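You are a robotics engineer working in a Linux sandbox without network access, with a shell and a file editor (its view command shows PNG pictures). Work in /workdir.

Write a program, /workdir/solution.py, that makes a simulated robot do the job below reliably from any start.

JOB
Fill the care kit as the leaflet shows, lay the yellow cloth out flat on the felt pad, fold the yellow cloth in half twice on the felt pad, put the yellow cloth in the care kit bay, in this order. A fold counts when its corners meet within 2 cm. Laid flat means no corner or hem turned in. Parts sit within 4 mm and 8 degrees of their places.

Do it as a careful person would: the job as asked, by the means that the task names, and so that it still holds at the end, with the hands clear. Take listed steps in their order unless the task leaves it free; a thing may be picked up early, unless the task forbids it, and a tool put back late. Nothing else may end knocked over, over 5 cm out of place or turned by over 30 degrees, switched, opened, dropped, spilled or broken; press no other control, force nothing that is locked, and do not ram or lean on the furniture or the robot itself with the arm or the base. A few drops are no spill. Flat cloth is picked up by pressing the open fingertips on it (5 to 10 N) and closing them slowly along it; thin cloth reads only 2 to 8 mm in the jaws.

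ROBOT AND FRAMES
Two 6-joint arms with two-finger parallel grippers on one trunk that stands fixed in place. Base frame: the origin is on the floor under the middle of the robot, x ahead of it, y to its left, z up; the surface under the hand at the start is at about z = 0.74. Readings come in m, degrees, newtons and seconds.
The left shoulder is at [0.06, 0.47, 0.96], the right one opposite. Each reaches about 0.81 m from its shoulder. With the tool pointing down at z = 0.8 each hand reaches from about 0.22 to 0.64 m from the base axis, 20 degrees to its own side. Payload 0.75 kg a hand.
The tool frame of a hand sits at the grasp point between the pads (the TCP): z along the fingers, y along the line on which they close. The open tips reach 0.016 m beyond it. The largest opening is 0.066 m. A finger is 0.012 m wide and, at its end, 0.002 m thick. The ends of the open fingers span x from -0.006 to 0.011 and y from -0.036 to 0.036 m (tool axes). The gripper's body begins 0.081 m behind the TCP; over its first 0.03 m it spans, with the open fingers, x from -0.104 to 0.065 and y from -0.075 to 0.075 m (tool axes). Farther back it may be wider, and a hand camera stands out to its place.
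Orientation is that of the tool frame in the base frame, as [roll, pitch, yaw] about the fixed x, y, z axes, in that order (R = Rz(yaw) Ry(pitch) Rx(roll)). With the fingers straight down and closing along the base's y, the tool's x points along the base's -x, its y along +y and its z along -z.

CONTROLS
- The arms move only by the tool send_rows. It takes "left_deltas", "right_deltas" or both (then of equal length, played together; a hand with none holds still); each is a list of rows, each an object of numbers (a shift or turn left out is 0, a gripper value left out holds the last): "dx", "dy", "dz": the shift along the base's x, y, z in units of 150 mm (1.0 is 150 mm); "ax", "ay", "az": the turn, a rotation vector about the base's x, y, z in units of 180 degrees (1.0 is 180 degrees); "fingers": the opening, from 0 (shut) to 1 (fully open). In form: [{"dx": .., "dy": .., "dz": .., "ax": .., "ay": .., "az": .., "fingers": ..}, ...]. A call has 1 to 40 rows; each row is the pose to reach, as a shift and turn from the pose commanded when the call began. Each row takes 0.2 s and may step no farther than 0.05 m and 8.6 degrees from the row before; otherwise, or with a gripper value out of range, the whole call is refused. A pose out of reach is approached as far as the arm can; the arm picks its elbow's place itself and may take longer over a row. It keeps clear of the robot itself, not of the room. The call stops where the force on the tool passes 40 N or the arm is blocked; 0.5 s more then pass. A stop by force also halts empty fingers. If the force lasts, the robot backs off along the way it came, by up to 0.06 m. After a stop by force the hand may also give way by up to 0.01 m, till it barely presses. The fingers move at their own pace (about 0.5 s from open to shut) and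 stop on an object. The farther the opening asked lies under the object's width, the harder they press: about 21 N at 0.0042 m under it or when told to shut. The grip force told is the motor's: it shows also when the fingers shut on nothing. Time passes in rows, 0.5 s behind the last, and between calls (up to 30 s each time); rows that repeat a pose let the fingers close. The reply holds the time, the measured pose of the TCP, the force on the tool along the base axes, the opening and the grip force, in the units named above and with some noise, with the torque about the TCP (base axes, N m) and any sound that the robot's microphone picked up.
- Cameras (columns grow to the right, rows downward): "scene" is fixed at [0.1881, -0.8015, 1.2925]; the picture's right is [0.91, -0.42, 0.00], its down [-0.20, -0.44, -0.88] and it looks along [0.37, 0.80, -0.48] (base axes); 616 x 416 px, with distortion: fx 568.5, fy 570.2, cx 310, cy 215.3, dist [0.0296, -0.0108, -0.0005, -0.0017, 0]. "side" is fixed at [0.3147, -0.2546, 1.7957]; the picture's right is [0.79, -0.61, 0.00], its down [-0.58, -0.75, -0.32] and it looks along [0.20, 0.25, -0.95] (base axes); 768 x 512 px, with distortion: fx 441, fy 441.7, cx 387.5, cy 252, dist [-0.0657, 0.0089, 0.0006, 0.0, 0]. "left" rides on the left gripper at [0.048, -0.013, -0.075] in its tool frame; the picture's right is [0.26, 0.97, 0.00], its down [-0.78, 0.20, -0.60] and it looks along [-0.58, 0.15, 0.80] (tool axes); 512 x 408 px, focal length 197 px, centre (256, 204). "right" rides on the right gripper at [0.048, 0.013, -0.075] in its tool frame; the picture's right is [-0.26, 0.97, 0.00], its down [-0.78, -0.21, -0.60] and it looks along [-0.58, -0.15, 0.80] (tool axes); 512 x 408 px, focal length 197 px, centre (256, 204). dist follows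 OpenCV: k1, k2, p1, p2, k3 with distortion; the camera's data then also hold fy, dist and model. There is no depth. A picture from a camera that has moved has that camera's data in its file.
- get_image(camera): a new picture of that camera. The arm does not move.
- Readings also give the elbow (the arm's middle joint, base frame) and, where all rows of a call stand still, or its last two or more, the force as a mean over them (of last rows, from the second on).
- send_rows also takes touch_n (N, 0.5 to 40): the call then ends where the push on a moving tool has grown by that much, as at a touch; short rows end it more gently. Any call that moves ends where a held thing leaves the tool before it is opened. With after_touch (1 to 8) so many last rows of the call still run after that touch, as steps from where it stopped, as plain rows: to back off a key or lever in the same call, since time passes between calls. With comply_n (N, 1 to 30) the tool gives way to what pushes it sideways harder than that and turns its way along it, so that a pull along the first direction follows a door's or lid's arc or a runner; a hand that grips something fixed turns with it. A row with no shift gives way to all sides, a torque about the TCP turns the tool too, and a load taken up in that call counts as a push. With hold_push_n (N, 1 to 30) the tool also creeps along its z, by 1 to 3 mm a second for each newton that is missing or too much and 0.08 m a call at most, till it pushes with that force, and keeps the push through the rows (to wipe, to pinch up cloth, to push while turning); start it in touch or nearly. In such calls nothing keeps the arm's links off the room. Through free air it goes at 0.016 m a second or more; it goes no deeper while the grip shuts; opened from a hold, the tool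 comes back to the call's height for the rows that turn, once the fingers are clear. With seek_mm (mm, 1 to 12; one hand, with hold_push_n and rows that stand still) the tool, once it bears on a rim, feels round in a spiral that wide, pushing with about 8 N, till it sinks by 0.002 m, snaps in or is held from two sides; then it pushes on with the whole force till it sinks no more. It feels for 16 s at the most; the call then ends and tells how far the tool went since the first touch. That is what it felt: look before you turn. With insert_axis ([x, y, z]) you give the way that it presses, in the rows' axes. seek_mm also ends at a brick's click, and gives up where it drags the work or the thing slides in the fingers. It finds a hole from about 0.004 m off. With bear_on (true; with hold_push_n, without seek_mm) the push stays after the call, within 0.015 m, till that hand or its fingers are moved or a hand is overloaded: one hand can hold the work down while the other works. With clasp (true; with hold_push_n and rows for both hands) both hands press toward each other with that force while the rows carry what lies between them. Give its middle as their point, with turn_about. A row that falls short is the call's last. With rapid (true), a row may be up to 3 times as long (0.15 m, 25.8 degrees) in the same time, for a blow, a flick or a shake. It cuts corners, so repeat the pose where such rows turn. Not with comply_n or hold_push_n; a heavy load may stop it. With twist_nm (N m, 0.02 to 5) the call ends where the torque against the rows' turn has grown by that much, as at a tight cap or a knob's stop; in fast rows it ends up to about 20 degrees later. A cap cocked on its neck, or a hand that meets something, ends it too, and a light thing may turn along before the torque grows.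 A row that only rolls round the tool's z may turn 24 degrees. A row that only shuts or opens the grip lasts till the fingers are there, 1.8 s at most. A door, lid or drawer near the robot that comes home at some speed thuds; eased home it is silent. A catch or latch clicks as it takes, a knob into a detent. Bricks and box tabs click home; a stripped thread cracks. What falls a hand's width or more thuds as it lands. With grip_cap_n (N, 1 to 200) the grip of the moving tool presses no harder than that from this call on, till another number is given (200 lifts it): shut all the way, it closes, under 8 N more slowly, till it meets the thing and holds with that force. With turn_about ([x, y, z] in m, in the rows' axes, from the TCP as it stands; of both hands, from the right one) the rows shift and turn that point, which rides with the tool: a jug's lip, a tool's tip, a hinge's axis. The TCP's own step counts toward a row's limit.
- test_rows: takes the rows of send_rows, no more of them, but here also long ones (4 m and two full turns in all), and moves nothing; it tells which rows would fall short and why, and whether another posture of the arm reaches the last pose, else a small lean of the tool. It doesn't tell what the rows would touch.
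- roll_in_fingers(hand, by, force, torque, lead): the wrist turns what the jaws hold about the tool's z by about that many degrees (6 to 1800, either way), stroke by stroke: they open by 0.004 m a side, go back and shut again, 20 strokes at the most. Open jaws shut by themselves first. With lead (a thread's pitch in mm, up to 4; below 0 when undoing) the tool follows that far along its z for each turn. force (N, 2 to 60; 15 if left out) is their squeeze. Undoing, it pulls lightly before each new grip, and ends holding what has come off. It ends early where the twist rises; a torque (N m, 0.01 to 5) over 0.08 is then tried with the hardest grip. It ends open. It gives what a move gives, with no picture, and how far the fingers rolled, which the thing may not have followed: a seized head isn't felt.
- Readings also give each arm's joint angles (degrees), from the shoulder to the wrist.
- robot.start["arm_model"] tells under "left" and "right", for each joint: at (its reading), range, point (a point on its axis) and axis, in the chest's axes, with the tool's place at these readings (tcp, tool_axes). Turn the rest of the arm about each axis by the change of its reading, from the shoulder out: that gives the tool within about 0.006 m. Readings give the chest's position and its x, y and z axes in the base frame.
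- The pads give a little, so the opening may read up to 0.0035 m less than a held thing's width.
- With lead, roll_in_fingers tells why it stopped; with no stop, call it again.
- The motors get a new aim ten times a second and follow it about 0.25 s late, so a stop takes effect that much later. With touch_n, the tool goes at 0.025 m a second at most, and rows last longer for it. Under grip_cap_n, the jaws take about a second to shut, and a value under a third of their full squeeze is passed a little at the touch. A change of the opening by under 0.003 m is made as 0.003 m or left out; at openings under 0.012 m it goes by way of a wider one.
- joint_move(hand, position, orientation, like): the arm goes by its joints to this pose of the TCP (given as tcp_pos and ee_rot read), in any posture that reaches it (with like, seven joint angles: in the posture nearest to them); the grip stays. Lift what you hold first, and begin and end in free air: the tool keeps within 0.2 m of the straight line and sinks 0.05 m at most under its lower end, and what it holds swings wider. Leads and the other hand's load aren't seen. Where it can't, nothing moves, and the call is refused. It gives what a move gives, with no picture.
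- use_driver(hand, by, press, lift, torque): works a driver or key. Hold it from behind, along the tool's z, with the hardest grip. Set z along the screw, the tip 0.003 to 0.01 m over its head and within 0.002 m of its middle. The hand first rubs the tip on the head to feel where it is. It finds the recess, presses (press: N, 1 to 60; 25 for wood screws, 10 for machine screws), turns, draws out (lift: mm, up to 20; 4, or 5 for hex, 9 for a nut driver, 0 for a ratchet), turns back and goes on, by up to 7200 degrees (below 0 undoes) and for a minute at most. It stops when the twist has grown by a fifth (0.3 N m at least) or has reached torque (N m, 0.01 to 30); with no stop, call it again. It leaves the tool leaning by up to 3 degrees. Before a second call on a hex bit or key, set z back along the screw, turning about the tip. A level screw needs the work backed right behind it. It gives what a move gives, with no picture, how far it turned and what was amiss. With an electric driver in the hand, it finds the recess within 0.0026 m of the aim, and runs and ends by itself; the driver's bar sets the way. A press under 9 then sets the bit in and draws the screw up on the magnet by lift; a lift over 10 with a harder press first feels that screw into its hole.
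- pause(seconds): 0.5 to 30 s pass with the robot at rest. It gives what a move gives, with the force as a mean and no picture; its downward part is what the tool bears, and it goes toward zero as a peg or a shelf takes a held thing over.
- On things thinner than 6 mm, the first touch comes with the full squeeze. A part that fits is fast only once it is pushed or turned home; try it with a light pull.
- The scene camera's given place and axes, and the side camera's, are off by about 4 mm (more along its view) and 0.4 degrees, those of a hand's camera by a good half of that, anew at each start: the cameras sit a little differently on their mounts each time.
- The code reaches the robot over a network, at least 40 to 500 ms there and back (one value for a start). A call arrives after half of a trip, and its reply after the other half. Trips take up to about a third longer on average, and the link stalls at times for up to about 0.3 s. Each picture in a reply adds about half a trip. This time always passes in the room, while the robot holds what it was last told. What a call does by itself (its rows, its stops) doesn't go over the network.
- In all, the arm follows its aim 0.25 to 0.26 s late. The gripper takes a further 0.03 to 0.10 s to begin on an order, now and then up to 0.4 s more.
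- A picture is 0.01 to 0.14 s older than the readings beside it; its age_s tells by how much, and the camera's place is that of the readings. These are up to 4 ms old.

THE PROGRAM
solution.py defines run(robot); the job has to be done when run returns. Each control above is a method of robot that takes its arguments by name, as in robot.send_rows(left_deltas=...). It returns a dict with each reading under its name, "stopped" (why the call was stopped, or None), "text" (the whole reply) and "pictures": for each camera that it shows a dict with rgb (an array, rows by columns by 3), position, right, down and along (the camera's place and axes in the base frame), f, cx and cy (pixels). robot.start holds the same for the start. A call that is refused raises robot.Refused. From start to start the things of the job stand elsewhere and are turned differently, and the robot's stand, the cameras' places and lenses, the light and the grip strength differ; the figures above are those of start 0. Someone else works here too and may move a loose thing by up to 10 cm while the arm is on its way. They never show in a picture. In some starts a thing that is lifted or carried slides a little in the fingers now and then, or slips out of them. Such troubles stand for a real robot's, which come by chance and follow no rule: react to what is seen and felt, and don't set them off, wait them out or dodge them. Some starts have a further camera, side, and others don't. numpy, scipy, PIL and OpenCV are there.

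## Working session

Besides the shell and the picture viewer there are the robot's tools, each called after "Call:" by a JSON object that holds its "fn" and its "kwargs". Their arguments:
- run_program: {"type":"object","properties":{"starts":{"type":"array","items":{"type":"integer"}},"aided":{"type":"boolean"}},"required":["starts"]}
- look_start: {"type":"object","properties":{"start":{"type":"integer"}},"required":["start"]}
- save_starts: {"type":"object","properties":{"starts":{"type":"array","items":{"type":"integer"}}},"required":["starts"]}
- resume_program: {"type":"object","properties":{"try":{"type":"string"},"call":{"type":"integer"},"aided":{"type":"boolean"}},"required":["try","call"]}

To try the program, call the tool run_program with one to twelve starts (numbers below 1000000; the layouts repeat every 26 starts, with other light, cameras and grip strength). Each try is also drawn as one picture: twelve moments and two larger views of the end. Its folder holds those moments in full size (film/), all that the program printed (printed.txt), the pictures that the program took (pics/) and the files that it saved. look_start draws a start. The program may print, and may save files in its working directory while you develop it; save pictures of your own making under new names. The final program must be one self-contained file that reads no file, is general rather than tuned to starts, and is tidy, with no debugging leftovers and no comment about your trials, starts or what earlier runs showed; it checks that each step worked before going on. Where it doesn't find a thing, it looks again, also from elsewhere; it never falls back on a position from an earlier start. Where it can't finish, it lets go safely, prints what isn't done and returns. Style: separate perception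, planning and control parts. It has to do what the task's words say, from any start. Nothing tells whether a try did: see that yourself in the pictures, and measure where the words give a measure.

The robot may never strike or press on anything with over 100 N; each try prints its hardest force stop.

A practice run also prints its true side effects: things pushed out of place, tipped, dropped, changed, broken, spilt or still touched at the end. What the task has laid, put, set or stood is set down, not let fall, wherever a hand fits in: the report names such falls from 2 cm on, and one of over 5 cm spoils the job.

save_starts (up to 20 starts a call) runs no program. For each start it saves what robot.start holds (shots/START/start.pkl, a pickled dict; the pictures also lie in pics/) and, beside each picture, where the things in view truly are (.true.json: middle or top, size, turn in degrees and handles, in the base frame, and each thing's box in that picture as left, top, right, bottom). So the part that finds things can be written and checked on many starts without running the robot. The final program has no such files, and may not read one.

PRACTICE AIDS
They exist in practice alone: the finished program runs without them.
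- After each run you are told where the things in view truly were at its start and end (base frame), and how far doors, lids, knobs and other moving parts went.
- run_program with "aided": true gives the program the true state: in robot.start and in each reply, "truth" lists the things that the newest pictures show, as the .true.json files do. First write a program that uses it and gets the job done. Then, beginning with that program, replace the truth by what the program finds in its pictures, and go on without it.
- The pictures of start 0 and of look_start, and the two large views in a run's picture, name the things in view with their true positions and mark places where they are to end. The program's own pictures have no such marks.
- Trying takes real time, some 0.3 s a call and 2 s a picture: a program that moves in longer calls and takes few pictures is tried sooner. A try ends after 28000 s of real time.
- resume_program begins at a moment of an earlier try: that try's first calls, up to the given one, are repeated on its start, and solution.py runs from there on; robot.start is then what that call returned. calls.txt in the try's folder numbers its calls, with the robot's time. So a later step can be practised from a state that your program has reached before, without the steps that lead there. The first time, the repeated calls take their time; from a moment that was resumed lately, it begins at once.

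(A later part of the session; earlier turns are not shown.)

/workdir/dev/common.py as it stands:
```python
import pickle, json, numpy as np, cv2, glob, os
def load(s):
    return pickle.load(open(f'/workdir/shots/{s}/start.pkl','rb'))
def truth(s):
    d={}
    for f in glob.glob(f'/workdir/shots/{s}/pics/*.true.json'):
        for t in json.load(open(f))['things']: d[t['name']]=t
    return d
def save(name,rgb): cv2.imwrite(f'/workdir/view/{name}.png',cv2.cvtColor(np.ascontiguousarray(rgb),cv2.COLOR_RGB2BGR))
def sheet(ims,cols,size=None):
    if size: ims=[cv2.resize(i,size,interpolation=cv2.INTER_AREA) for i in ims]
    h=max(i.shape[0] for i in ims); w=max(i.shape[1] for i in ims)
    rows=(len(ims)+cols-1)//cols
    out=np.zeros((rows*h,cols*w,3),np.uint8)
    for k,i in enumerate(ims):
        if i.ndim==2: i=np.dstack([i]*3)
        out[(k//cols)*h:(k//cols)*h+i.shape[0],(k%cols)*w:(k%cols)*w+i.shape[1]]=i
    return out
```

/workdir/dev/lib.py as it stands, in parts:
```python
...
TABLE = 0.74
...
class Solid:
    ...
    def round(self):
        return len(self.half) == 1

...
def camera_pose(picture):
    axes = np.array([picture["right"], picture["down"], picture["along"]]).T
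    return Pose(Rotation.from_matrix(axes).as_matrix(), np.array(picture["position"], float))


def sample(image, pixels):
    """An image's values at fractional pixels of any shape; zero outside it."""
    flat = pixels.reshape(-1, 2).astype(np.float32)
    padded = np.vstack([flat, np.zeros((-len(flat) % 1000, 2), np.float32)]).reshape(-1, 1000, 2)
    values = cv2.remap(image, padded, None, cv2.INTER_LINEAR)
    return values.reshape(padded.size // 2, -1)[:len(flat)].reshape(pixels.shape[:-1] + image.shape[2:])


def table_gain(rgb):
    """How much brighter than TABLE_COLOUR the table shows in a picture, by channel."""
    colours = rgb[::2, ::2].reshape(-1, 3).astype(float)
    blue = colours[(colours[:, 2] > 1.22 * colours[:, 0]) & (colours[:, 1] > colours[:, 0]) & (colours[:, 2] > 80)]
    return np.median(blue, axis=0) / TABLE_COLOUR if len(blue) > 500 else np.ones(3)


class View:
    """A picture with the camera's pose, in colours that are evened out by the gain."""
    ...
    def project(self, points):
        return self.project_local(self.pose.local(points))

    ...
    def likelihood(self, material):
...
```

Call:
{"fn": "resume_program", "kwargs": {"try": "065_start0", "call": 267, "aided": true}}

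```text
start 0: the program ran to its end; ended at 426 s after 21 calls; force stops 0; side effects: none; picture: runs/070_start0/film.png
truly, at the start (base frame, m): care kit tray middle [0.501, -0.112, 0.753], turned -95.0 degrees; small oil bottle middle [0.746, -0.207, 0.783], turned -114.0 degrees; beeswax tin middle [0.707, -0.355, 0.752], turned -89.0 degrees; round wax dauber middle [0.672, -0.287, 0.776], turned -94.0 degrees; cork rubbing block middle [0.628, -0.389, 0.756], turned -110.0 degrees; cream filler stick middle [0.456, -0.35, 0.774], turned -77.0 degrees; orange filler stick middle [0.485, -0.291, 0.774], turned -77.0 degrees; red filler stick middle [0.496, -0.34, 0.774], turned -77.0 degrees; black filler stick middle [0.444, -0.301, 0.774], turned -77.0 degrees; yellow cloth middle [0.54, 0.24, 0.763], its own corners [[0.505, 0.229, 0.744], [0.56, 0.159, 0.744], [0.48, 0.21, 0.769], [0.612, 0.332, 0.748]], 20% lying open; felt pad top [0.555, 0.215, 0.743], turned -90.0 degrees; care kit bay top [0.448, -0.107, 0.746], turned -95.0 degrees; wax stick block middle [0.47, -0.32, 0.749], turned -77.0 degrees
truly, at the end (base frame, m): care kit tray middle [0.501, -0.112, 0.753], turned -95.0 degrees; small oil bottle middle [0.746, -0.207, 0.783], turned -114.0 degrees; beeswax tin middle [0.707, -0.355, 0.752], turned -89.0 degrees; round wax dauber middle [0.672, -0.287, 0.776], turned -94.0 degrees; cork rubbing block middle [0.628, -0.389, 0.756], turned -110.0 degrees; cream filler stick middle [0.456, -0.35, 0.774], turned -77.0 degrees; orange filler stick middle [0.485, -0.291, 0.774], turned -77.0 degrees; red filler stick middle [0.496, -0.34, 0.774], turned -77.0 degrees; black filler stick middle [0.444, -0.301, 0.774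], turned -77.0 degrees; yellow cloth middle [0.459, -0.098, 0.754], its own corners [[0.4, -0.167, 0.748], [0.414, -0.169, 0.759], [0.391, -0.165, 0.755], [0.438, -0.101, 0.748]], 25% lying open; felt pad top [0.555, 0.215, 0.743], turned -90.0 degrees; care kit bay top [0.448, -0.107, 0.746], turned -95.0 degrees; wax stick block middle [0.47, -0.32, 0.749], turned -77.0 degrees; leaflet middle [0.859, 0.066, 0.873], turned -88.0 degrees
 [[424, 66, 745], [436, 52, 753], [447, 63, 756], [425, 66, 744]] top 0.771 open 0.25
scoop left 0.0 [33. 48. 73.  3. 57. 32.] [4.2 7.  2.2] z0 0.1 gap 0.0072
scooped [[422, 68, 745], [433, 56, 754], [445, 67, 756], [425, 66, 744]] top 0.771 open 0.24
hang [[419, 158, 776], [432, 140, 769], [421, 128, 783], [426, 165, 776]] top 0.912 open 0.09
over [[405, -172, 747], [418, -180, 747], [412, -228, 743], [413, -155, 749]] top 0.886 open 0.12
down [[396, -164, 748], [410, -165, 759], [387, -162, 755], [434, -98, 748]] top 0.789 open 0.23
bay [[396, -164, 748], [410, -166, 759], [387, -162, 755], [434, -98, 748]] top 0.776 open 0.25
checkpoint  call 288
real 64 sim 426.4 calls 288 pics 6
```

```bash
cd /workdir/dev; DY=.2 FULL=1 python sl.py last left,right,scene,side 3 420 1
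```

```text
/workdir/runs/070_start0/log.pkl 6
```

View /workdir/view/a.png

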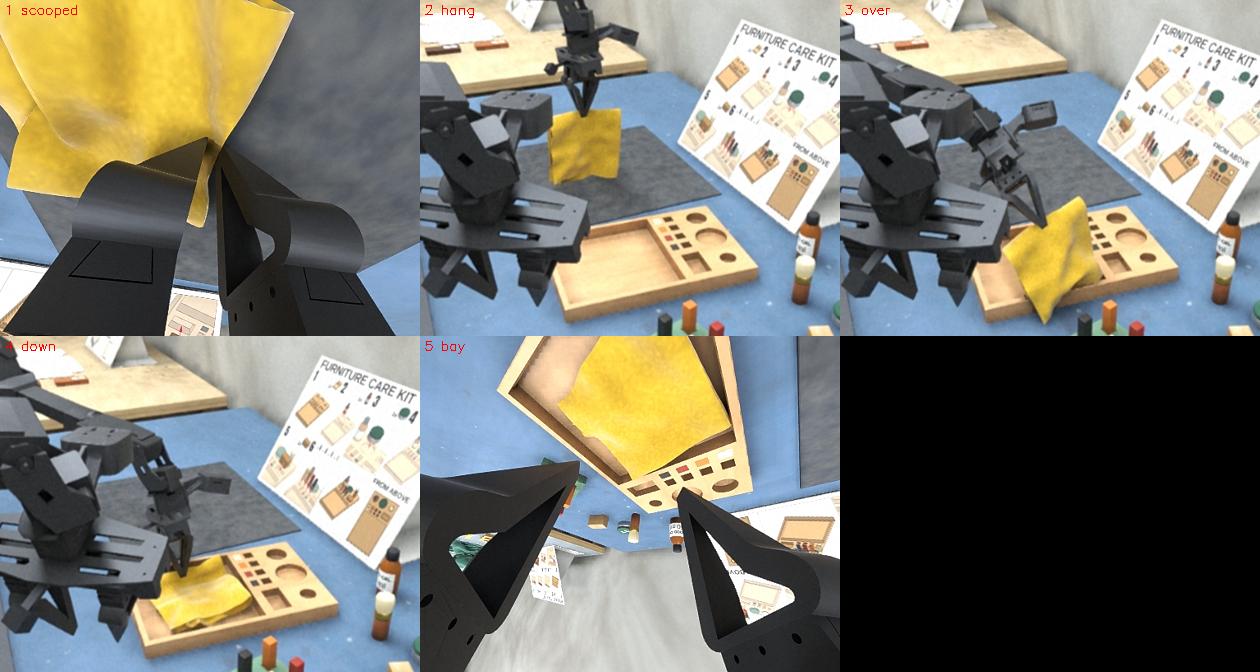

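```bash
cd /workdir/dev; cat > t26.py <<'E'
from lib import *
from common import *
ims=[]
for s in range(26):
    st=load(s); T=truth(s); p=st['pictures']['scene']; v=View(p,camera_pose(p),table_gain(p['rgb']))
    m=cv2.morphologyEx((v.likelihood('table')>10).astype(np.uint8),cv2.MORPH_OPEN,np.ones((5,5)))
    out=[]
    for y in (0,.2,.4,.55):
        xs=np.arange(.1,.5,.002); ok=sample(m.astype(np.float32),v.project(np.c_[xs,np.full(len(xs),y),np.full(len(xs),TABLE)]))>.5
        out.append(round(float(xs[np.argmax(ok)]),3))
    ys=np.arange(0,1,.005); ok=sample(m.astype(np.float32),v.project(np.c_[np.full(len(ys),.33),ys,np.full(len(ys),TABLE)]))>.5
    print(s,out,round(ys[np.flatnonzero(ok).max()],2),T.get('felt pad',{}).get('top'),T.get('care kit bay',{}).get('top'))
E
python t26.py
```

```text
0 [0.182, 0.184, 0.186, 0.184] 0.78 [0.555, 0.215, 0.743] [0.448, -0.107, 0.746]
1 [0.218, 0.218, 0.218, 0.408] 0.52 [0.555, 0.165, 0.743] [0.453, -0.143, 0.746]
2 [0.216, 0.216, 0.22, 0.192] 0.61 [0.555, 0.265, 0.743] [0.439, -0.07, 0.746]
3 [0.186, 0.188, 0.186, 0.186] 0.59 [0.555, 0.365, 0.743] [0.521, 0.035, 0.746]
4 [0.3, 0.234, 0.232, 0.234] 0.8 [0.555, 0.265, 0.743] [0.425, -0.077, 0.746]
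5 [0.198, 0.196, 0.196, 0.194] 0.76 [0.555, 0.215, 0.743] [0.464, -0.092, 0.746]
6 [0.176, 0.176, 0.178, 0.178] 0.66 [0.555, 0.165, 0.743] [0.491, -0.154, 0.746]
7 [0.174, 0.176, 0.354, 0.1] 0.4 [0.555, 0.165, 0.743] [0.457, -0.16, 0.746]
8 [0.174, 0.172, 0.174, 0.1] 0.5 [0.555, 0.265, 0.743] [0.447, -0.07, 0.746]
9 [0.194, 0.192, 0.194, 0.258] 0.58 [0.555, 0.365, 0.743] [0.438, 0.056, 0.746]
10 [0.26, 0.24, 0.242, 0.208] 0.64 [0.555, 0.265, 0.743] [0.428, -0.044, 0.746]
11 [0.212, 0.212, 0.214, 0.224] 0.59 [0.555, 0.215, 0.743] [0.453, -0.126, 0.746]
12 [0.174, 0.176, 0.176, 0.3] 0.56 [0.555, 0.215, 0.743] [0.503, -0.105, 0.746]
13 [0.296, 0.26, 0.1, 0.472] 0.08 [0.605, 0.215, 0.743] [0.508, -0.122, 0.746]
14 [0.274, 0.326, 0.354, 0.368] 0.24 [0.555, 0.265, 0.743] [0.435, -0.038, 0.746]
15 [0.254, 0.254, 0.294, 0.33] 0.55 [0.555, 0.165, 0.743] [0.452, -0.17, 0.746]
16 [0.184, 0.186, 0.186, 0.494] 0.49 [0.555, 0.265, 0.743] [0.461, -0.066, 0.746]
17 [0.274, 0.276, 0.306, 0.278] 0.72 [0.555, 0.165, 0.743] [0.474, -0.152, 0.746]
18 [0.17, 0.172, 0.174, 0.1] 0.48 None [0.419, -0.041, 0.746]
19 [0.262, 0.1, 0.45, 0.1] 0.16 None [0.488, -0.112, 0.746]
20 [0.216, 0.216, 0.214, 0.22] 0.6 [0.555, 0.265, 0.743] [0.45, -0.06, 0.746]
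21 [0.18, 0.182, 0.182, 0.1] 0.5 [0.555, 0.265, 0.743] [0.496, -0.052, 0.746]
22 [0.174, 0.174, 0.222, 0.1] 0.44 [0.555, 0.215, 0.743] [0.514, -0.092, 0.746]
23 [0.202, 0.202, 0.202, 0.204] 0.7 [0.555, 0.165, 0.743] [0.527, -0.176, 0.746]
24 [0.226, 0.226, 0.362, 0.1] 0.38 [0.555, 0.165, 0.743] [0.491, -0.149, 0.746]
25 [0.174, 0.176, 0.178, 0.1] 0.47 [0.555, 0.165, 0.743] [0.483, -0.168, 0.746]
```

```bash
cd /workdir; ls; wc -l dev/src/*.py; ls dev; ls runs | tail -5
```

```text
dev
pics
runs
shots
solution.py
start0
view
  192 dev/src/a_geometry.py
  286 dev/src/b_models.py
  574 dev/src/c_perception.py
  190 dev/src/d_planning.py
  136 dev/src/e_control.py
  149 dev/src/f_job.py
  190 dev/src/g_cloth.py
 1717 total
__pycache__
build.py
ck.py
common.py
cx.py
cy.py
dbg.py
lib.py
m_c0.py
m_c1.py
m_fill.py
m_settle.py
m_survey.py
off.py
rec.py
sh.py
sl.py
src
surv.pkl
t1.py
t10.py
t10b.py
t11.py
t12.py
t13.py
t14.py
t15.py
t16.py
t17.py
t18.py
t19.py
t2.py
t20.py
t21.py
t22.py
t23.py
t24.py
t25.py
t26.py
t3.py
t4.py
t5.py
t6.py
t7.py
t8.py
t9.py
v5.pkl
vc.py
vf.py
xlib.py
y.py
zm.py
066_start0
067_start0
068_start0
069_start0
070_start0
```

```bash
cd /workdir; cat dev/src/a_geometry.py dev/src/b_models.py
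```

```text
import itertools
from dataclasses import dataclass, field

import cv2
import numpy as np
from scipy import ndimage
from scipy.optimize import linear_sum_assignment
from scipy.spatial.distance import cdist
from scipy.spatial.transform import Rotation

# ======================================================================================
# Geometry and kinematics
# ======================================================================================

UP = np.array([0.0, 0.0, 1.0])
DEG = np.pi / 180


def unit(v):
    v = np.asarray(v, float)
    return v / (np.linalg.norm(v, axis=-1, keepdims=True) + 1e-12)


def wrap(angle, period=2 * np.pi):
    return (angle + period / 2) % period - period / 2


def _plane_turn(angle, i, j):
    angle = np.asarray(angle, float)
    R = np.zeros(angle.shape + (3, 3))
    R[..., 3 - i - j, 3 - i - j] = 1
    R[..., i, i] = R[..., j, j] = np.cos(angle)
    R[..., j, i] = np.sin(angle)
    R[..., i, j] = -np.sin(angle)
    return R


def rot_y(angle):
    return _plane_turn(angle, 2, 0)


def rot_z(angle):
    return _plane_turn(angle, 0, 1)


def rot_exp(vector):
    return Rotation.from_rotvec(vector).as_matrix()


def rot_log(R):
    return Rotation.from_matrix(R).as_rotvec()


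def heading_vector(angle):
    return np.array([np.cos(angle), np.sin(angle), 0.0])


def tool_rotation(heading, lean):
    """Fingers down, closing level and across `heading`, their tips swung toward it by `lean`."""
    return rot_z(heading) @ rot_y(np.pi - np.asarray(lean, float))


@dataclass
class Pose:
    R: np.ndarray
    p: np.ndarray

    def __matmul__(self, other):
        return Pose(self.R @ other.R, self.R @ other.p + self.p)

    def inverse(self):
        return Pose(self.R.T, -self.R.T @ self.p)

    def apply(self, points):
        return np.asarray(points) @ self.R.T + self.p

    def local(self, points):
        return (np.asarray(points) - self.p) @ self.R

    def shifted(self, shift):
        return Pose(self.R, self.p + shift)

    def raised(self, height):
        return self.shifted(UP * height)

    def nudged(self, step):
        """Turned about its own origin by step[:3] and shifted by step[3:], in the parent's axes."""
        return Pose(rot_exp(step[:3]) @ self.R, self.p + step[3:])

    def step_to(self, other):
        return np.r_[rot_log(other.R @ self.R.T), other.p - self.p]

    @property
    def yaw(self):
        return np.arctan2(self.R[1, 0], self.R[0, 0])


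def upright(x, y, z, yaw=0.0):
    return Pose(rot_z(yaw), np.array([x, y, z], float))


def freedom(pose, turns=(), shifts=(), pivot=None):
    """Nudges of a pose, one a column: turns about axes through a pivot, and shifts."""
    arm = np.zeros(3) if pivot is None else pose.p - pivot
    columns = [np.r_[turn, np.cross(turn, arm)] for turn in turns]
    return np.array(columns + [np.r_[0, 0, 0, shift] for shift in shifts]).T


def sliding(pose, shift, turn):
    """The freedom of a thing that rests on a level surface."""
    return freedom(pose, [UP * turn], np.eye(3)[:2] * shift)


class Kinematics:
    """One arm: waist, shoulder, elbow and a spherical wrist. Joint values are its readings in radians."""

    JOINTS = [0, 1, 3, 4, 5, 6]
    REACH = 0.600
    EASY = np.array([0, 0, 0, 0, 1.0, 0])      # picks the posture with the wrist bent downward

    def __init__(self, model, chest):
        points = np.array(model["point"]) + chest
        self.side = float(np.sign(model["axis"][0][2]))
        self.shoulder = points[1]
        upper = points[3] - points[1]
        self.upper = np.linalg.norm(upper)
        self.fore = np.linalg.norm(points[5] - points[3])
        self.hand = np.linalg.norm(np.array(model["tcp"]) + chest - points[5])
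        outward = upper @ heading_vector(self.side * model["at"][0] * DEG)
        self.crook = np.arctan2(outward, upper[2]) - model["at"][1] * DEG
        self.limits = np.array(model["range"])[self.JOINTS] * DEG

    def chain(self, q):
        """Joint axes, points on them, tool rotation and TCP, for one posture or an array of them."""
        q = np.asarray(q, float)
        waist = rot_z(self.side * q[..., 0])
        upper = waist @ rot_y(q[..., 1] + self.crook)
        fore = waist @ rot_y(q[..., 1] + q[..., 2])
        rolled = fore @ rot_z(self.side * q[..., 3])
        tool = rolled @ rot_y(q[..., 4]) @ rot_z(self.side * q[..., 5])
        elbow = self.shoulder + self.upper * upper[..., 2]
        wrist = elbow + self.fore * fore[..., 2]
        shoulder = np.broadcast_to(self.shoulder, elbow.shape)
        axes = [self.side * waist[..., 2], waist[..., 1], waist[..., 1],
                self.side * fore[..., 2], rolled[..., 1], self.side * tool[..., 2]]
        points = [shoulder, shoulder, elbow, wrist, wrist, wrist]
        return np.stack(axes, -2), np.stack(points, -2), tool, wrist + self.hand * tool[..., 2]

    def forward(self, q):
        return Pose(*self.chain(q)[2:])

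    def jacobian(self, q):
        axes, points, _, tcp = self.chain(q)
        return np.vstack([axes.T, np.cross(axes, tcp - points).T])

    def postures(self, R, p):
        """Both elbow-up postures for tool poses, shape (..., 2, 6), and the wrist's distance from the shoulder."""
        w = p - self.hand * R[..., 2] - self.shoulder
        azimuth = np.arctan2(w[..., 1], w[..., 0])
        span = np.linalg.norm(w, axis=-1)
        cosine = (span ** 2 - self.upper ** 2 - self.fore ** 2) / (2 * self.upper * self.fore)
        bend = np.arccos(np.clip(cosine, -1, 1))
        upper = np.arctan2(np.hypot(w[..., 0], w[..., 1]), w[..., 2]) - np.arctan2(
            self.fore * np.sin(bend), self.upper + self.fore * np.cos(bend))
        M = np.swapaxes(rot_z(azimuth) @ rot_y(upper + bend), -1, -2) @ R
        pitch = np.arccos(np.clip(M[..., 2, 2], -1, 1))
        roll = np.arctan2(M[..., 1, 2], M[..., 0, 2])
        spin = np.arctan2(M[..., 2, 1], -M[..., 2, 0])
        arm = [self.side * azimuth, upper - self.crook, bend + self.crook]
        plain = np.stack(arm + [self.side * roll, pitch, self.side * spin], -1)
        flipped = np.stack(arm + [wrap(self.side * roll + np.pi), -pitch, wrap(self.side * spin + np.pi)], -1)
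        return np.stack([plain, flipped], -2), span

    def within_limits(self, q, margin=3 * DEG):
        return np.all((q > self.limits[:, 0] + margin) & (q < self.limits[:, 1] - margin), axis=-1)

    def inverse(self, pose, near, reach=REACH, margin=3 * DEG):
        """The posture for a pose that lies nearest to `near`, or None where there is none."""
        options, span = self.postures(pose.R, pose.p)
        options = [q for q in options if self.within_limits(q, margin)]
        if span > reach or not options:
            return None
        return min(options, key=lambda q: np.abs(q - near).sum())

    def gravity_torque(self, q):
        axes, points, _, tcp = self.chain(q)
        links = [(0.8, (points[1] + points[2]) / 2, 2), (0.75, (points[2] + points[3]) / 2, 3),
                 (0.6, (points[3] + tcp) / 2, 6)]
        torque = np.zeros(6)
        for mass, centre, carriers in links:
            torque[:carriers] -= 9.81 * mass * (axes * np.cross(centre - points, UP)).sum(1)[:carriers]
        return torque


# ======================================================================================
# Models: the shapes and colours of the things of the job, and of the gripper
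# ======================================================================================

TABLE = 0.74
WORK_AREA = np.array([[0.24, -0.66], [0.90, 0.66]])
TABLE_COLOUR = np.array([120.0, 150.0, 176.0])

# Mean and spread of log(red / green), log(blue / green) and log(brightness), with the table at TABLE_COLOUR.
MATERIALS = {
    "table": ([-0.20, 0.15, 5.02], [0.030, 0.022, 0.20]),
    "felt": ([-0.02, -0.01, 4.70], [0.028, 0.028, 0.15]),
    "wood": ([0.20, -0.31, 5.12], [0.080, 0.075, 0.33]),
    "cork": ([0.16, -0.29, 5.10], [0.060, 0.090, 0.33]),
    "paper": ([0.00, -0.03, 5.42], [0.030, 0.040, 0.17]),
    "label": ([0.00, -0.03, 5.00], [0.035, 0.035, 0.42]),
    "cloth": ([0.19, -0.91, 5.02], [0.055, 0.200, 0.25]),
    "amber": ([0.42, -0.40, 4.35], [0.170, 0.300, 0.35]),
    "black": ([-0.02, -0.02, 3.95], [0.050, 0.050, 0.40]),
    "lid": ([-0.38, -0.16, 4.62], [0.110, 0.060, 0.28]),
    "steel": ([-0.11, 0.06, 4.62], [0.080, 0.070, 0.25]),
    "handle": ([0.40, -0.28, 4.28], [0.110, 0.160, 0.25]),
    "brass": ([0.19, -0.62, 4.55], [0.080, 0.180, 0.20]),
    "bristle": ([0.04, -0.17, 5.28], [0.050, 0.090, 0.25]),
    "green": ([-0.22, -0.20, 4.85], [0.045, 0.035, 0.30]),
    "cream": ([0.04, -0.24, 5.12], [0.045, 0.100, 0.35]),
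    "orange": ([0.47, -0.60, 4.70], [0.100, 0.150, 0.35]),
    "red": ([0.68, -0.17, 4.35], [0.170, 0.090, 0.35]),
}


@dataclass
class Outline:
    """Points on edges. `contrast` weighs the colours so that they rise toward an edge's left, seen
    from above; where it is zero, any change of colour counts."""

    points: np.ndarray
    along: np.ndarray
    contrast: np.ndarray

    def where(self, keep):
        return Outline(self.points[keep], self.along[keep], self.contrast[keep])

    @staticmethod
    def of_lines(corners, spacing, contrast=(0, 0, 0)):
        points, along = [], []
        for a, b in zip(corners[:-1], corners[1:]):
            count = max(1, round(np.linalg.norm(b - a) / spacing))
            points += [a + (b - a) * (i + 1) / (count + 1) for i in range(count)]
            along += [unit(b - a)] * count
        return Outline(np.array(points), np.array(along), np.tile(np.array(contrast, float), (len(points), 1)))

    @staticmethod
    def join(outlines):
        return Outline(*[np.vstack([getattr(o, name) for o in outlines]) for name in ("points", "along", "contrast")])


@dataclass
class Solid:
    """An upright prism. `half` is (radius,) or the half sides of a rectangle. Its lower and upper rims
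    show as edges, set in by their bevels, unless those are None."""

    material: str
    bottom: float
    top: float
    half: tuple
    centre: tuple = (0.0, 0.0)
    bevels: tuple = (0.0003, 0.0003)

    @property
    def round(self):
        return len(self.half) == 1

    def rim(self, height, inset=0.0):
        """The corners round the prism, anticlockwise, the first one repeated."""
        if self.round:
            angles = np.linspace(0, 2 * np.pi, 41)
            corners = np.c_[np.cos(angles), np.sin(angles)]
        else:
            corners = np.array([[1, 1], [-1, 1], [-1, -1], [1, -1], [1, 1]])
        return np.c_[corners * np.subtract(self.half, inset) + self.centre, np.full(len(corners), height)]

    def distance(self, points):
        flat = np.abs(points[..., :2] - self.centre)
        if self.round:
            side = np.hypot(flat[..., 0], flat[..., 1]) - self.half[0]
        else:
            side = np.maximum(flat[..., 0] - self.half[0], flat[..., 1] - self.half[1])
        end = np.maximum(self.bottom - points[..., 2], points[..., 2] - self.top)
        return np.where((side > 0) & (end > 0), np.hypot(side, end), np.maximum(side, end))

    def skin(self, spacing):
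        """Patches of the surface: their middles, and their outward normals times their areas."""
        points, faces = [], []
        rim = self.rim(0)[::2] if self.round else self.rim(0)
        layers = max(1, round((self.top - self.bottom) / spacing))
        for a, b in zip(rim[:-1], rim[1:]):
            count = max(1, round(np.linalg.norm(b - a) / spacing))
            for i, j in itertools.product(range(count), range(layers)):
                height = self.bottom + (self.top - self.bottom) * (j + 0.5) / layers
                points.append(a + (b - a) * (i + 0.5) / count + UP * height)
                faces.append(np.cross(b - a, UP) / count * (self.top - self.bottom) / layers)
        sides = 2 * np.resize(self.half, 2)
        counts = np.maximum(2, np.round(sides / spacing)).astype(int)
        for cell in itertools.product(*map(range, counts)):
            place = ((np.array(cell) + 0.5) / counts - 0.5) * sides
            if not self.round or np.hypot(*place) < self.half[0]:
                points += [np.r_[place + self.centre, self.top], np.r_[place + self.centre, self.bottom]]
                faces += [UP * np.prod(sides / counts), -UP * np.prod(sides / counts)]
        return np.array(points), np.array(faces)

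    def outline(self, eye, spacing):
        """The edges and outlines that face an eye."""
        inset = 0.0 if self.round else self.bevels[0]
        low, high = self.rim(self.bottom + 0.001, inset), self.rim(self.top - 0.001, inset)
        facing = (np.cross(np.diff(low, axis=0), UP) * (eye - low[:-1])).sum(1) > 0
        sides = (facing != np.roll(facing, 1)) | (facing & (not self.round))
        lines = [np.array([low[i], high[i]]) for i in np.flatnonzero(sides) if any(self.bevels)]
        for height, bevel, whole in zip((self.bottom, self.top), self.bevels, (eye[2] < self.bottom, eye[2] > self.top)):
            if bevel is not None:
                rim = self.rim(height, bevel)
                lines += [rim[i:i + 2] for i in np.flatnonzero(facing | whole)]
        return [Outline.of_lines(line, spacing) for line in lines]


class Shape:
    """Solids stacked in a frame whose origin is the middle of the foot."""

    def __init__(self, solids, spacing=0.003, markings=None):
        self.solids, self.markings = solids, markings
        self.height = max(solid.top for solid in solids)
        self.radius = max(np.linalg.norm(solid.half) for solid in solids)
        self.extent = np.hypot(self.radius, self.height / 2)
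        self.round = all(solid.round for solid in solids)
        self.corners = np.vstack([solid.rim(z) for solid in solids for z in (solid.bottom, solid.top)])
        self.skin = []
        for solid in solids:
            points, faces = solid.skin(spacing)
            bare = self.distance(points + 0.0005 * unit(faces)) > 0
            self.skin.append((solid.material, points[bare], faces[bare]))

    def distance(self, points):
        return np.min([solid.distance(points) for solid in self.solids], axis=0)

    def rests(self):
        """Its ways to lie on the table other than upright, as poses with its middle over the origin."""
        turns = [rot_y(np.pi / 2)]
        if self.round and self.height < self.radius:
            turns.append(rot_y(np.pi))
        elif not self.round and len(set(self.solids[0].half)) > 1:
            turns.append(rot_y(np.pi / 2) @ rot_z(np.pi / 2))
        return [Pose(R, UP * (TABLE - (self.corners @ R[2]).min()) - R[:, 2] * [1, 1, 0] * self.height / 2) for R in turns]

    def outline(self, eye):
        return self.markings or Outline.join([line for solid in self.solids for line in solid.outline(eye, 0.0012)])


@dataclass
class Thing:
    shape: Shape
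    pose: Pose

    def distance(self, points):
        return self.shape.distance(self.pose.local(points))

    @property
    def middle(self):
        return self.pose.apply(UP * self.shape.height / 2)


@dataclass
class Part:
    """A part of the kit, held at one of the heights `grips` over its foot. Its pocket is a hollow in
    the tray's frame, in which it stands turned by `turn`."""

    name: str
    shape: Shape
    grips: tuple
    pocket: Solid
    turn: float = 0.0
    swatch: tuple = None

    @property
    def symmetry(self):
        """The least turn about its axis that leaves it as it was; zero for a round part."""
        half = self.shape.solids[0].half
        return 0.0 if self.shape.round else np.pi / 2 if half[0] == half[1] else np.pi

    @property
    def seat(self):
        return upright(*self.pocket.centre, self.pocket.bottom, self.turn)

    def width(self, azimuth, height):
        """What the fingers close on when they come from this azimuth."""
        half = next(solid.half for solid in self.shape.solids if solid.top >= height)
        return 2 * (half[0] if self.shape.round else np.abs([np.sin(azimuth), np.cos(azimuth)]) @ half)


TRAY_HEIGHT = 0.026
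BAY = Solid("wood", 0.006, TRAY_HEIGHT, (0.088, 0.088), (-0.054, 0.0))


def _pocket(u, v, depth, *half):
    return Solid("wood", TRAY_HEIGHT - depth, TRAY_HEIGHT, half, (u, v))


def _stick(colour, v, swatch):
    shape = Shape([Solid(colour, 0, 0.056, (0.007, 0.007))])
    return Part(f"{colour} filler stick", shape, (0.049,), _pocket(0.068, v, 0.014, 0.0078, 0.0078), swatch=swatch)


def _turned(*layers):
    """A round shape from layers of (material, top, radius, lower bevel, upper bevel), in millimetres."""
    solids, bottom = [], 0.0
    for material, top, radius, *bevels in layers:
        bevels = tuple(None if bevel is None else bevel / 1000 for bevel in bevels)
        solids.append(Solid(material, bottom, top / 1000, (radius / 1000,), bevels=bevels))
        bottom = top / 1000
    return Shape(solids)


# In the order of the leaflet. A stick's hole is the one beside the swatch of its colour.
PARTS = [
    Part("small oil bottle",
         _turned(("amber", 16.5, 17.2, 0.4, None), ("label", 51.2, 17.3, 0.01, 0.01), ("amber", 59, 17.1, None, None),
                 ("amber", 69.5, 13, None, None), ("black", 86, 10.4, 0.2, 1.5)),
         (0.047, 0.079), _pocket(0.116, 0.062, 0.014, 0.0179)),
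    Part("beeswax tin", _turned(("steel", 15.6, 25.2, 0.3, None), ("lid", 23.4, 25.2, 0.2, 0.9)),
         (0.023,), _pocket(0.116, 0.002, 0.009, 0.026)),
    Part("round wax dauber",
         _turned(("handle", 37.7, 12.1, 0.4, 0.01), ("brass", 48, 12.2, None, None), ("bristle", 73, 12.6, None, 0.9)),
         (0.040, 0.062), _pocket(0.116, -0.060, 0.014, 0.01285)),
    Part("cork rubbing block", Shape([Solid("cork", 0, 0.032, (0.025, 0.014))]),
         (0.028,), _pocket(0.064, -0.056, 0.014, 0.015, 0.026), turn=np.pi / 2),
    _stick("cream", 0.074, (0, 0.5, 0.5)),
    _stick("orange", 0.047, (0, -0.3, -0.7)),
    _stick("red", 0.020, (0, -0.8, -0.2)),
    _stick("black", -0.007, (-0.7, -0.3, 0)),
]


def _tray():
    body, darker = Solid("wood", 0, TRAY_HEIGHT, (0.150, 0.096)), (-0.5, -0.4, -0.1)
    lines = [Outline.of_lines(body.rim(TRAY_HEIGHT), 0.004, (1, 0, -0.3)),
             Outline.of_lines(BAY.rim(TRAY_HEIGHT), 0.004, darker)]
    for part in PARTS:
        lines.append(Outline.of_lines(part.pocket.rim(TRAY_HEIGHT), 0.0015, darker))
        if part.swatch:
            swatch = Solid("wood", 0, 0, (0.006, 0.008), (0.0483, part.pocket.centre[1]))
            lines.append(Outline.of_lines(swatch.rim(TRAY_HEIGHT), 0.002, part.swatch))
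    return Shape([body], 0.012, Outline.join(lines))


def _pad():
    body = Solid("felt", 0, 0.003, (0.175, 0.185))
    return Shape([body], 0.02, Outline.of_lines(body.rim(body.top), 0.005, (0.3, -0.3, -1)))


TRAY = _tray()
PAD = _pad()
STICK_BLOCK = Shape([Solid("green", 0, 0.018, (0.048, 0.040))], 0.006)
STICK_HOLES = np.array([[u, v, 0.006] for u in (-0.025, 0.025) for v in (-0.021, 0.021)])
LEAFLET = Shape([Solid("paper", 0, 0.297, (0.015, 0.21), (0.015, 0))], 0.02)
LEAFLET_REST = Pose(rot_y(27 * DEG), UP * TABLE)
SHAPES = {"tray": TRAY, "pad": PAD, "leaflet": LEAFLET, "stick block": STICK_BLOCK} | {part.name: part.shape for part in PARTS}
STANDING = upright(0, 0, TABLE)

# One finger in the tool's frame, y counted from its inner face, as two convex pieces.
FINGER = [
    np.array([[7.3, 0.9, 17.3], [7.3, 3, 17.3], [-1.2, 0, 15.5], [-27.9, 7.8, -53.4], [18.1, 6.6, -37.4],
              [14, 14, -14], [19, 19, -30], [-28, 20, -53]]) / 1000,
    np.array([[18, 6.6, -37], [21, 19, -31], [22, 27, -35], [23, 36, -44], [24, 40, -56], [22, 7, -62],
              [-28, 7.8, -53], [-28, 60, -70], [-20, 8, -75]]) / 1000,
]
# The straight edges of the right hand's open fingers that its camera sees against the room.
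FINGER_EDGES = np.array([[[-1.2, 32.9, 15.5], [-28.0, 40.5, -53.4]], [[-1.3, -32.9, 15.5], [-27.8, -40.9, -53.4]],
                         [[7.5, 36.1, 17.4], [14.5, 47.2, -13.8]], [[7.5, -36.1, 17.4], [14.4, -47.1, -13.9]]]) / 1000
# The rest of the gripper, as boxes from corner to corner: rail, camera, counterweight and motor.
GRIPPER = np.array([[[-30, -75, -105], [30, 75, -76]], [[30, -32, -105], [66, 32, -72]],
                    [[-118, -25, -140], [-30, 25, -90]], [[-34, -34, -200], [34, 34, -105]]]) / 1000
FOREARM_RADIUS = 0.04
PADS = np.array([0.002, 0.0, 0.006])       # the point between the fingers that is laid on a part's axis
TIPS = np.array([0.003, 0.0, 0.0165])
OPENING = 0.066
```

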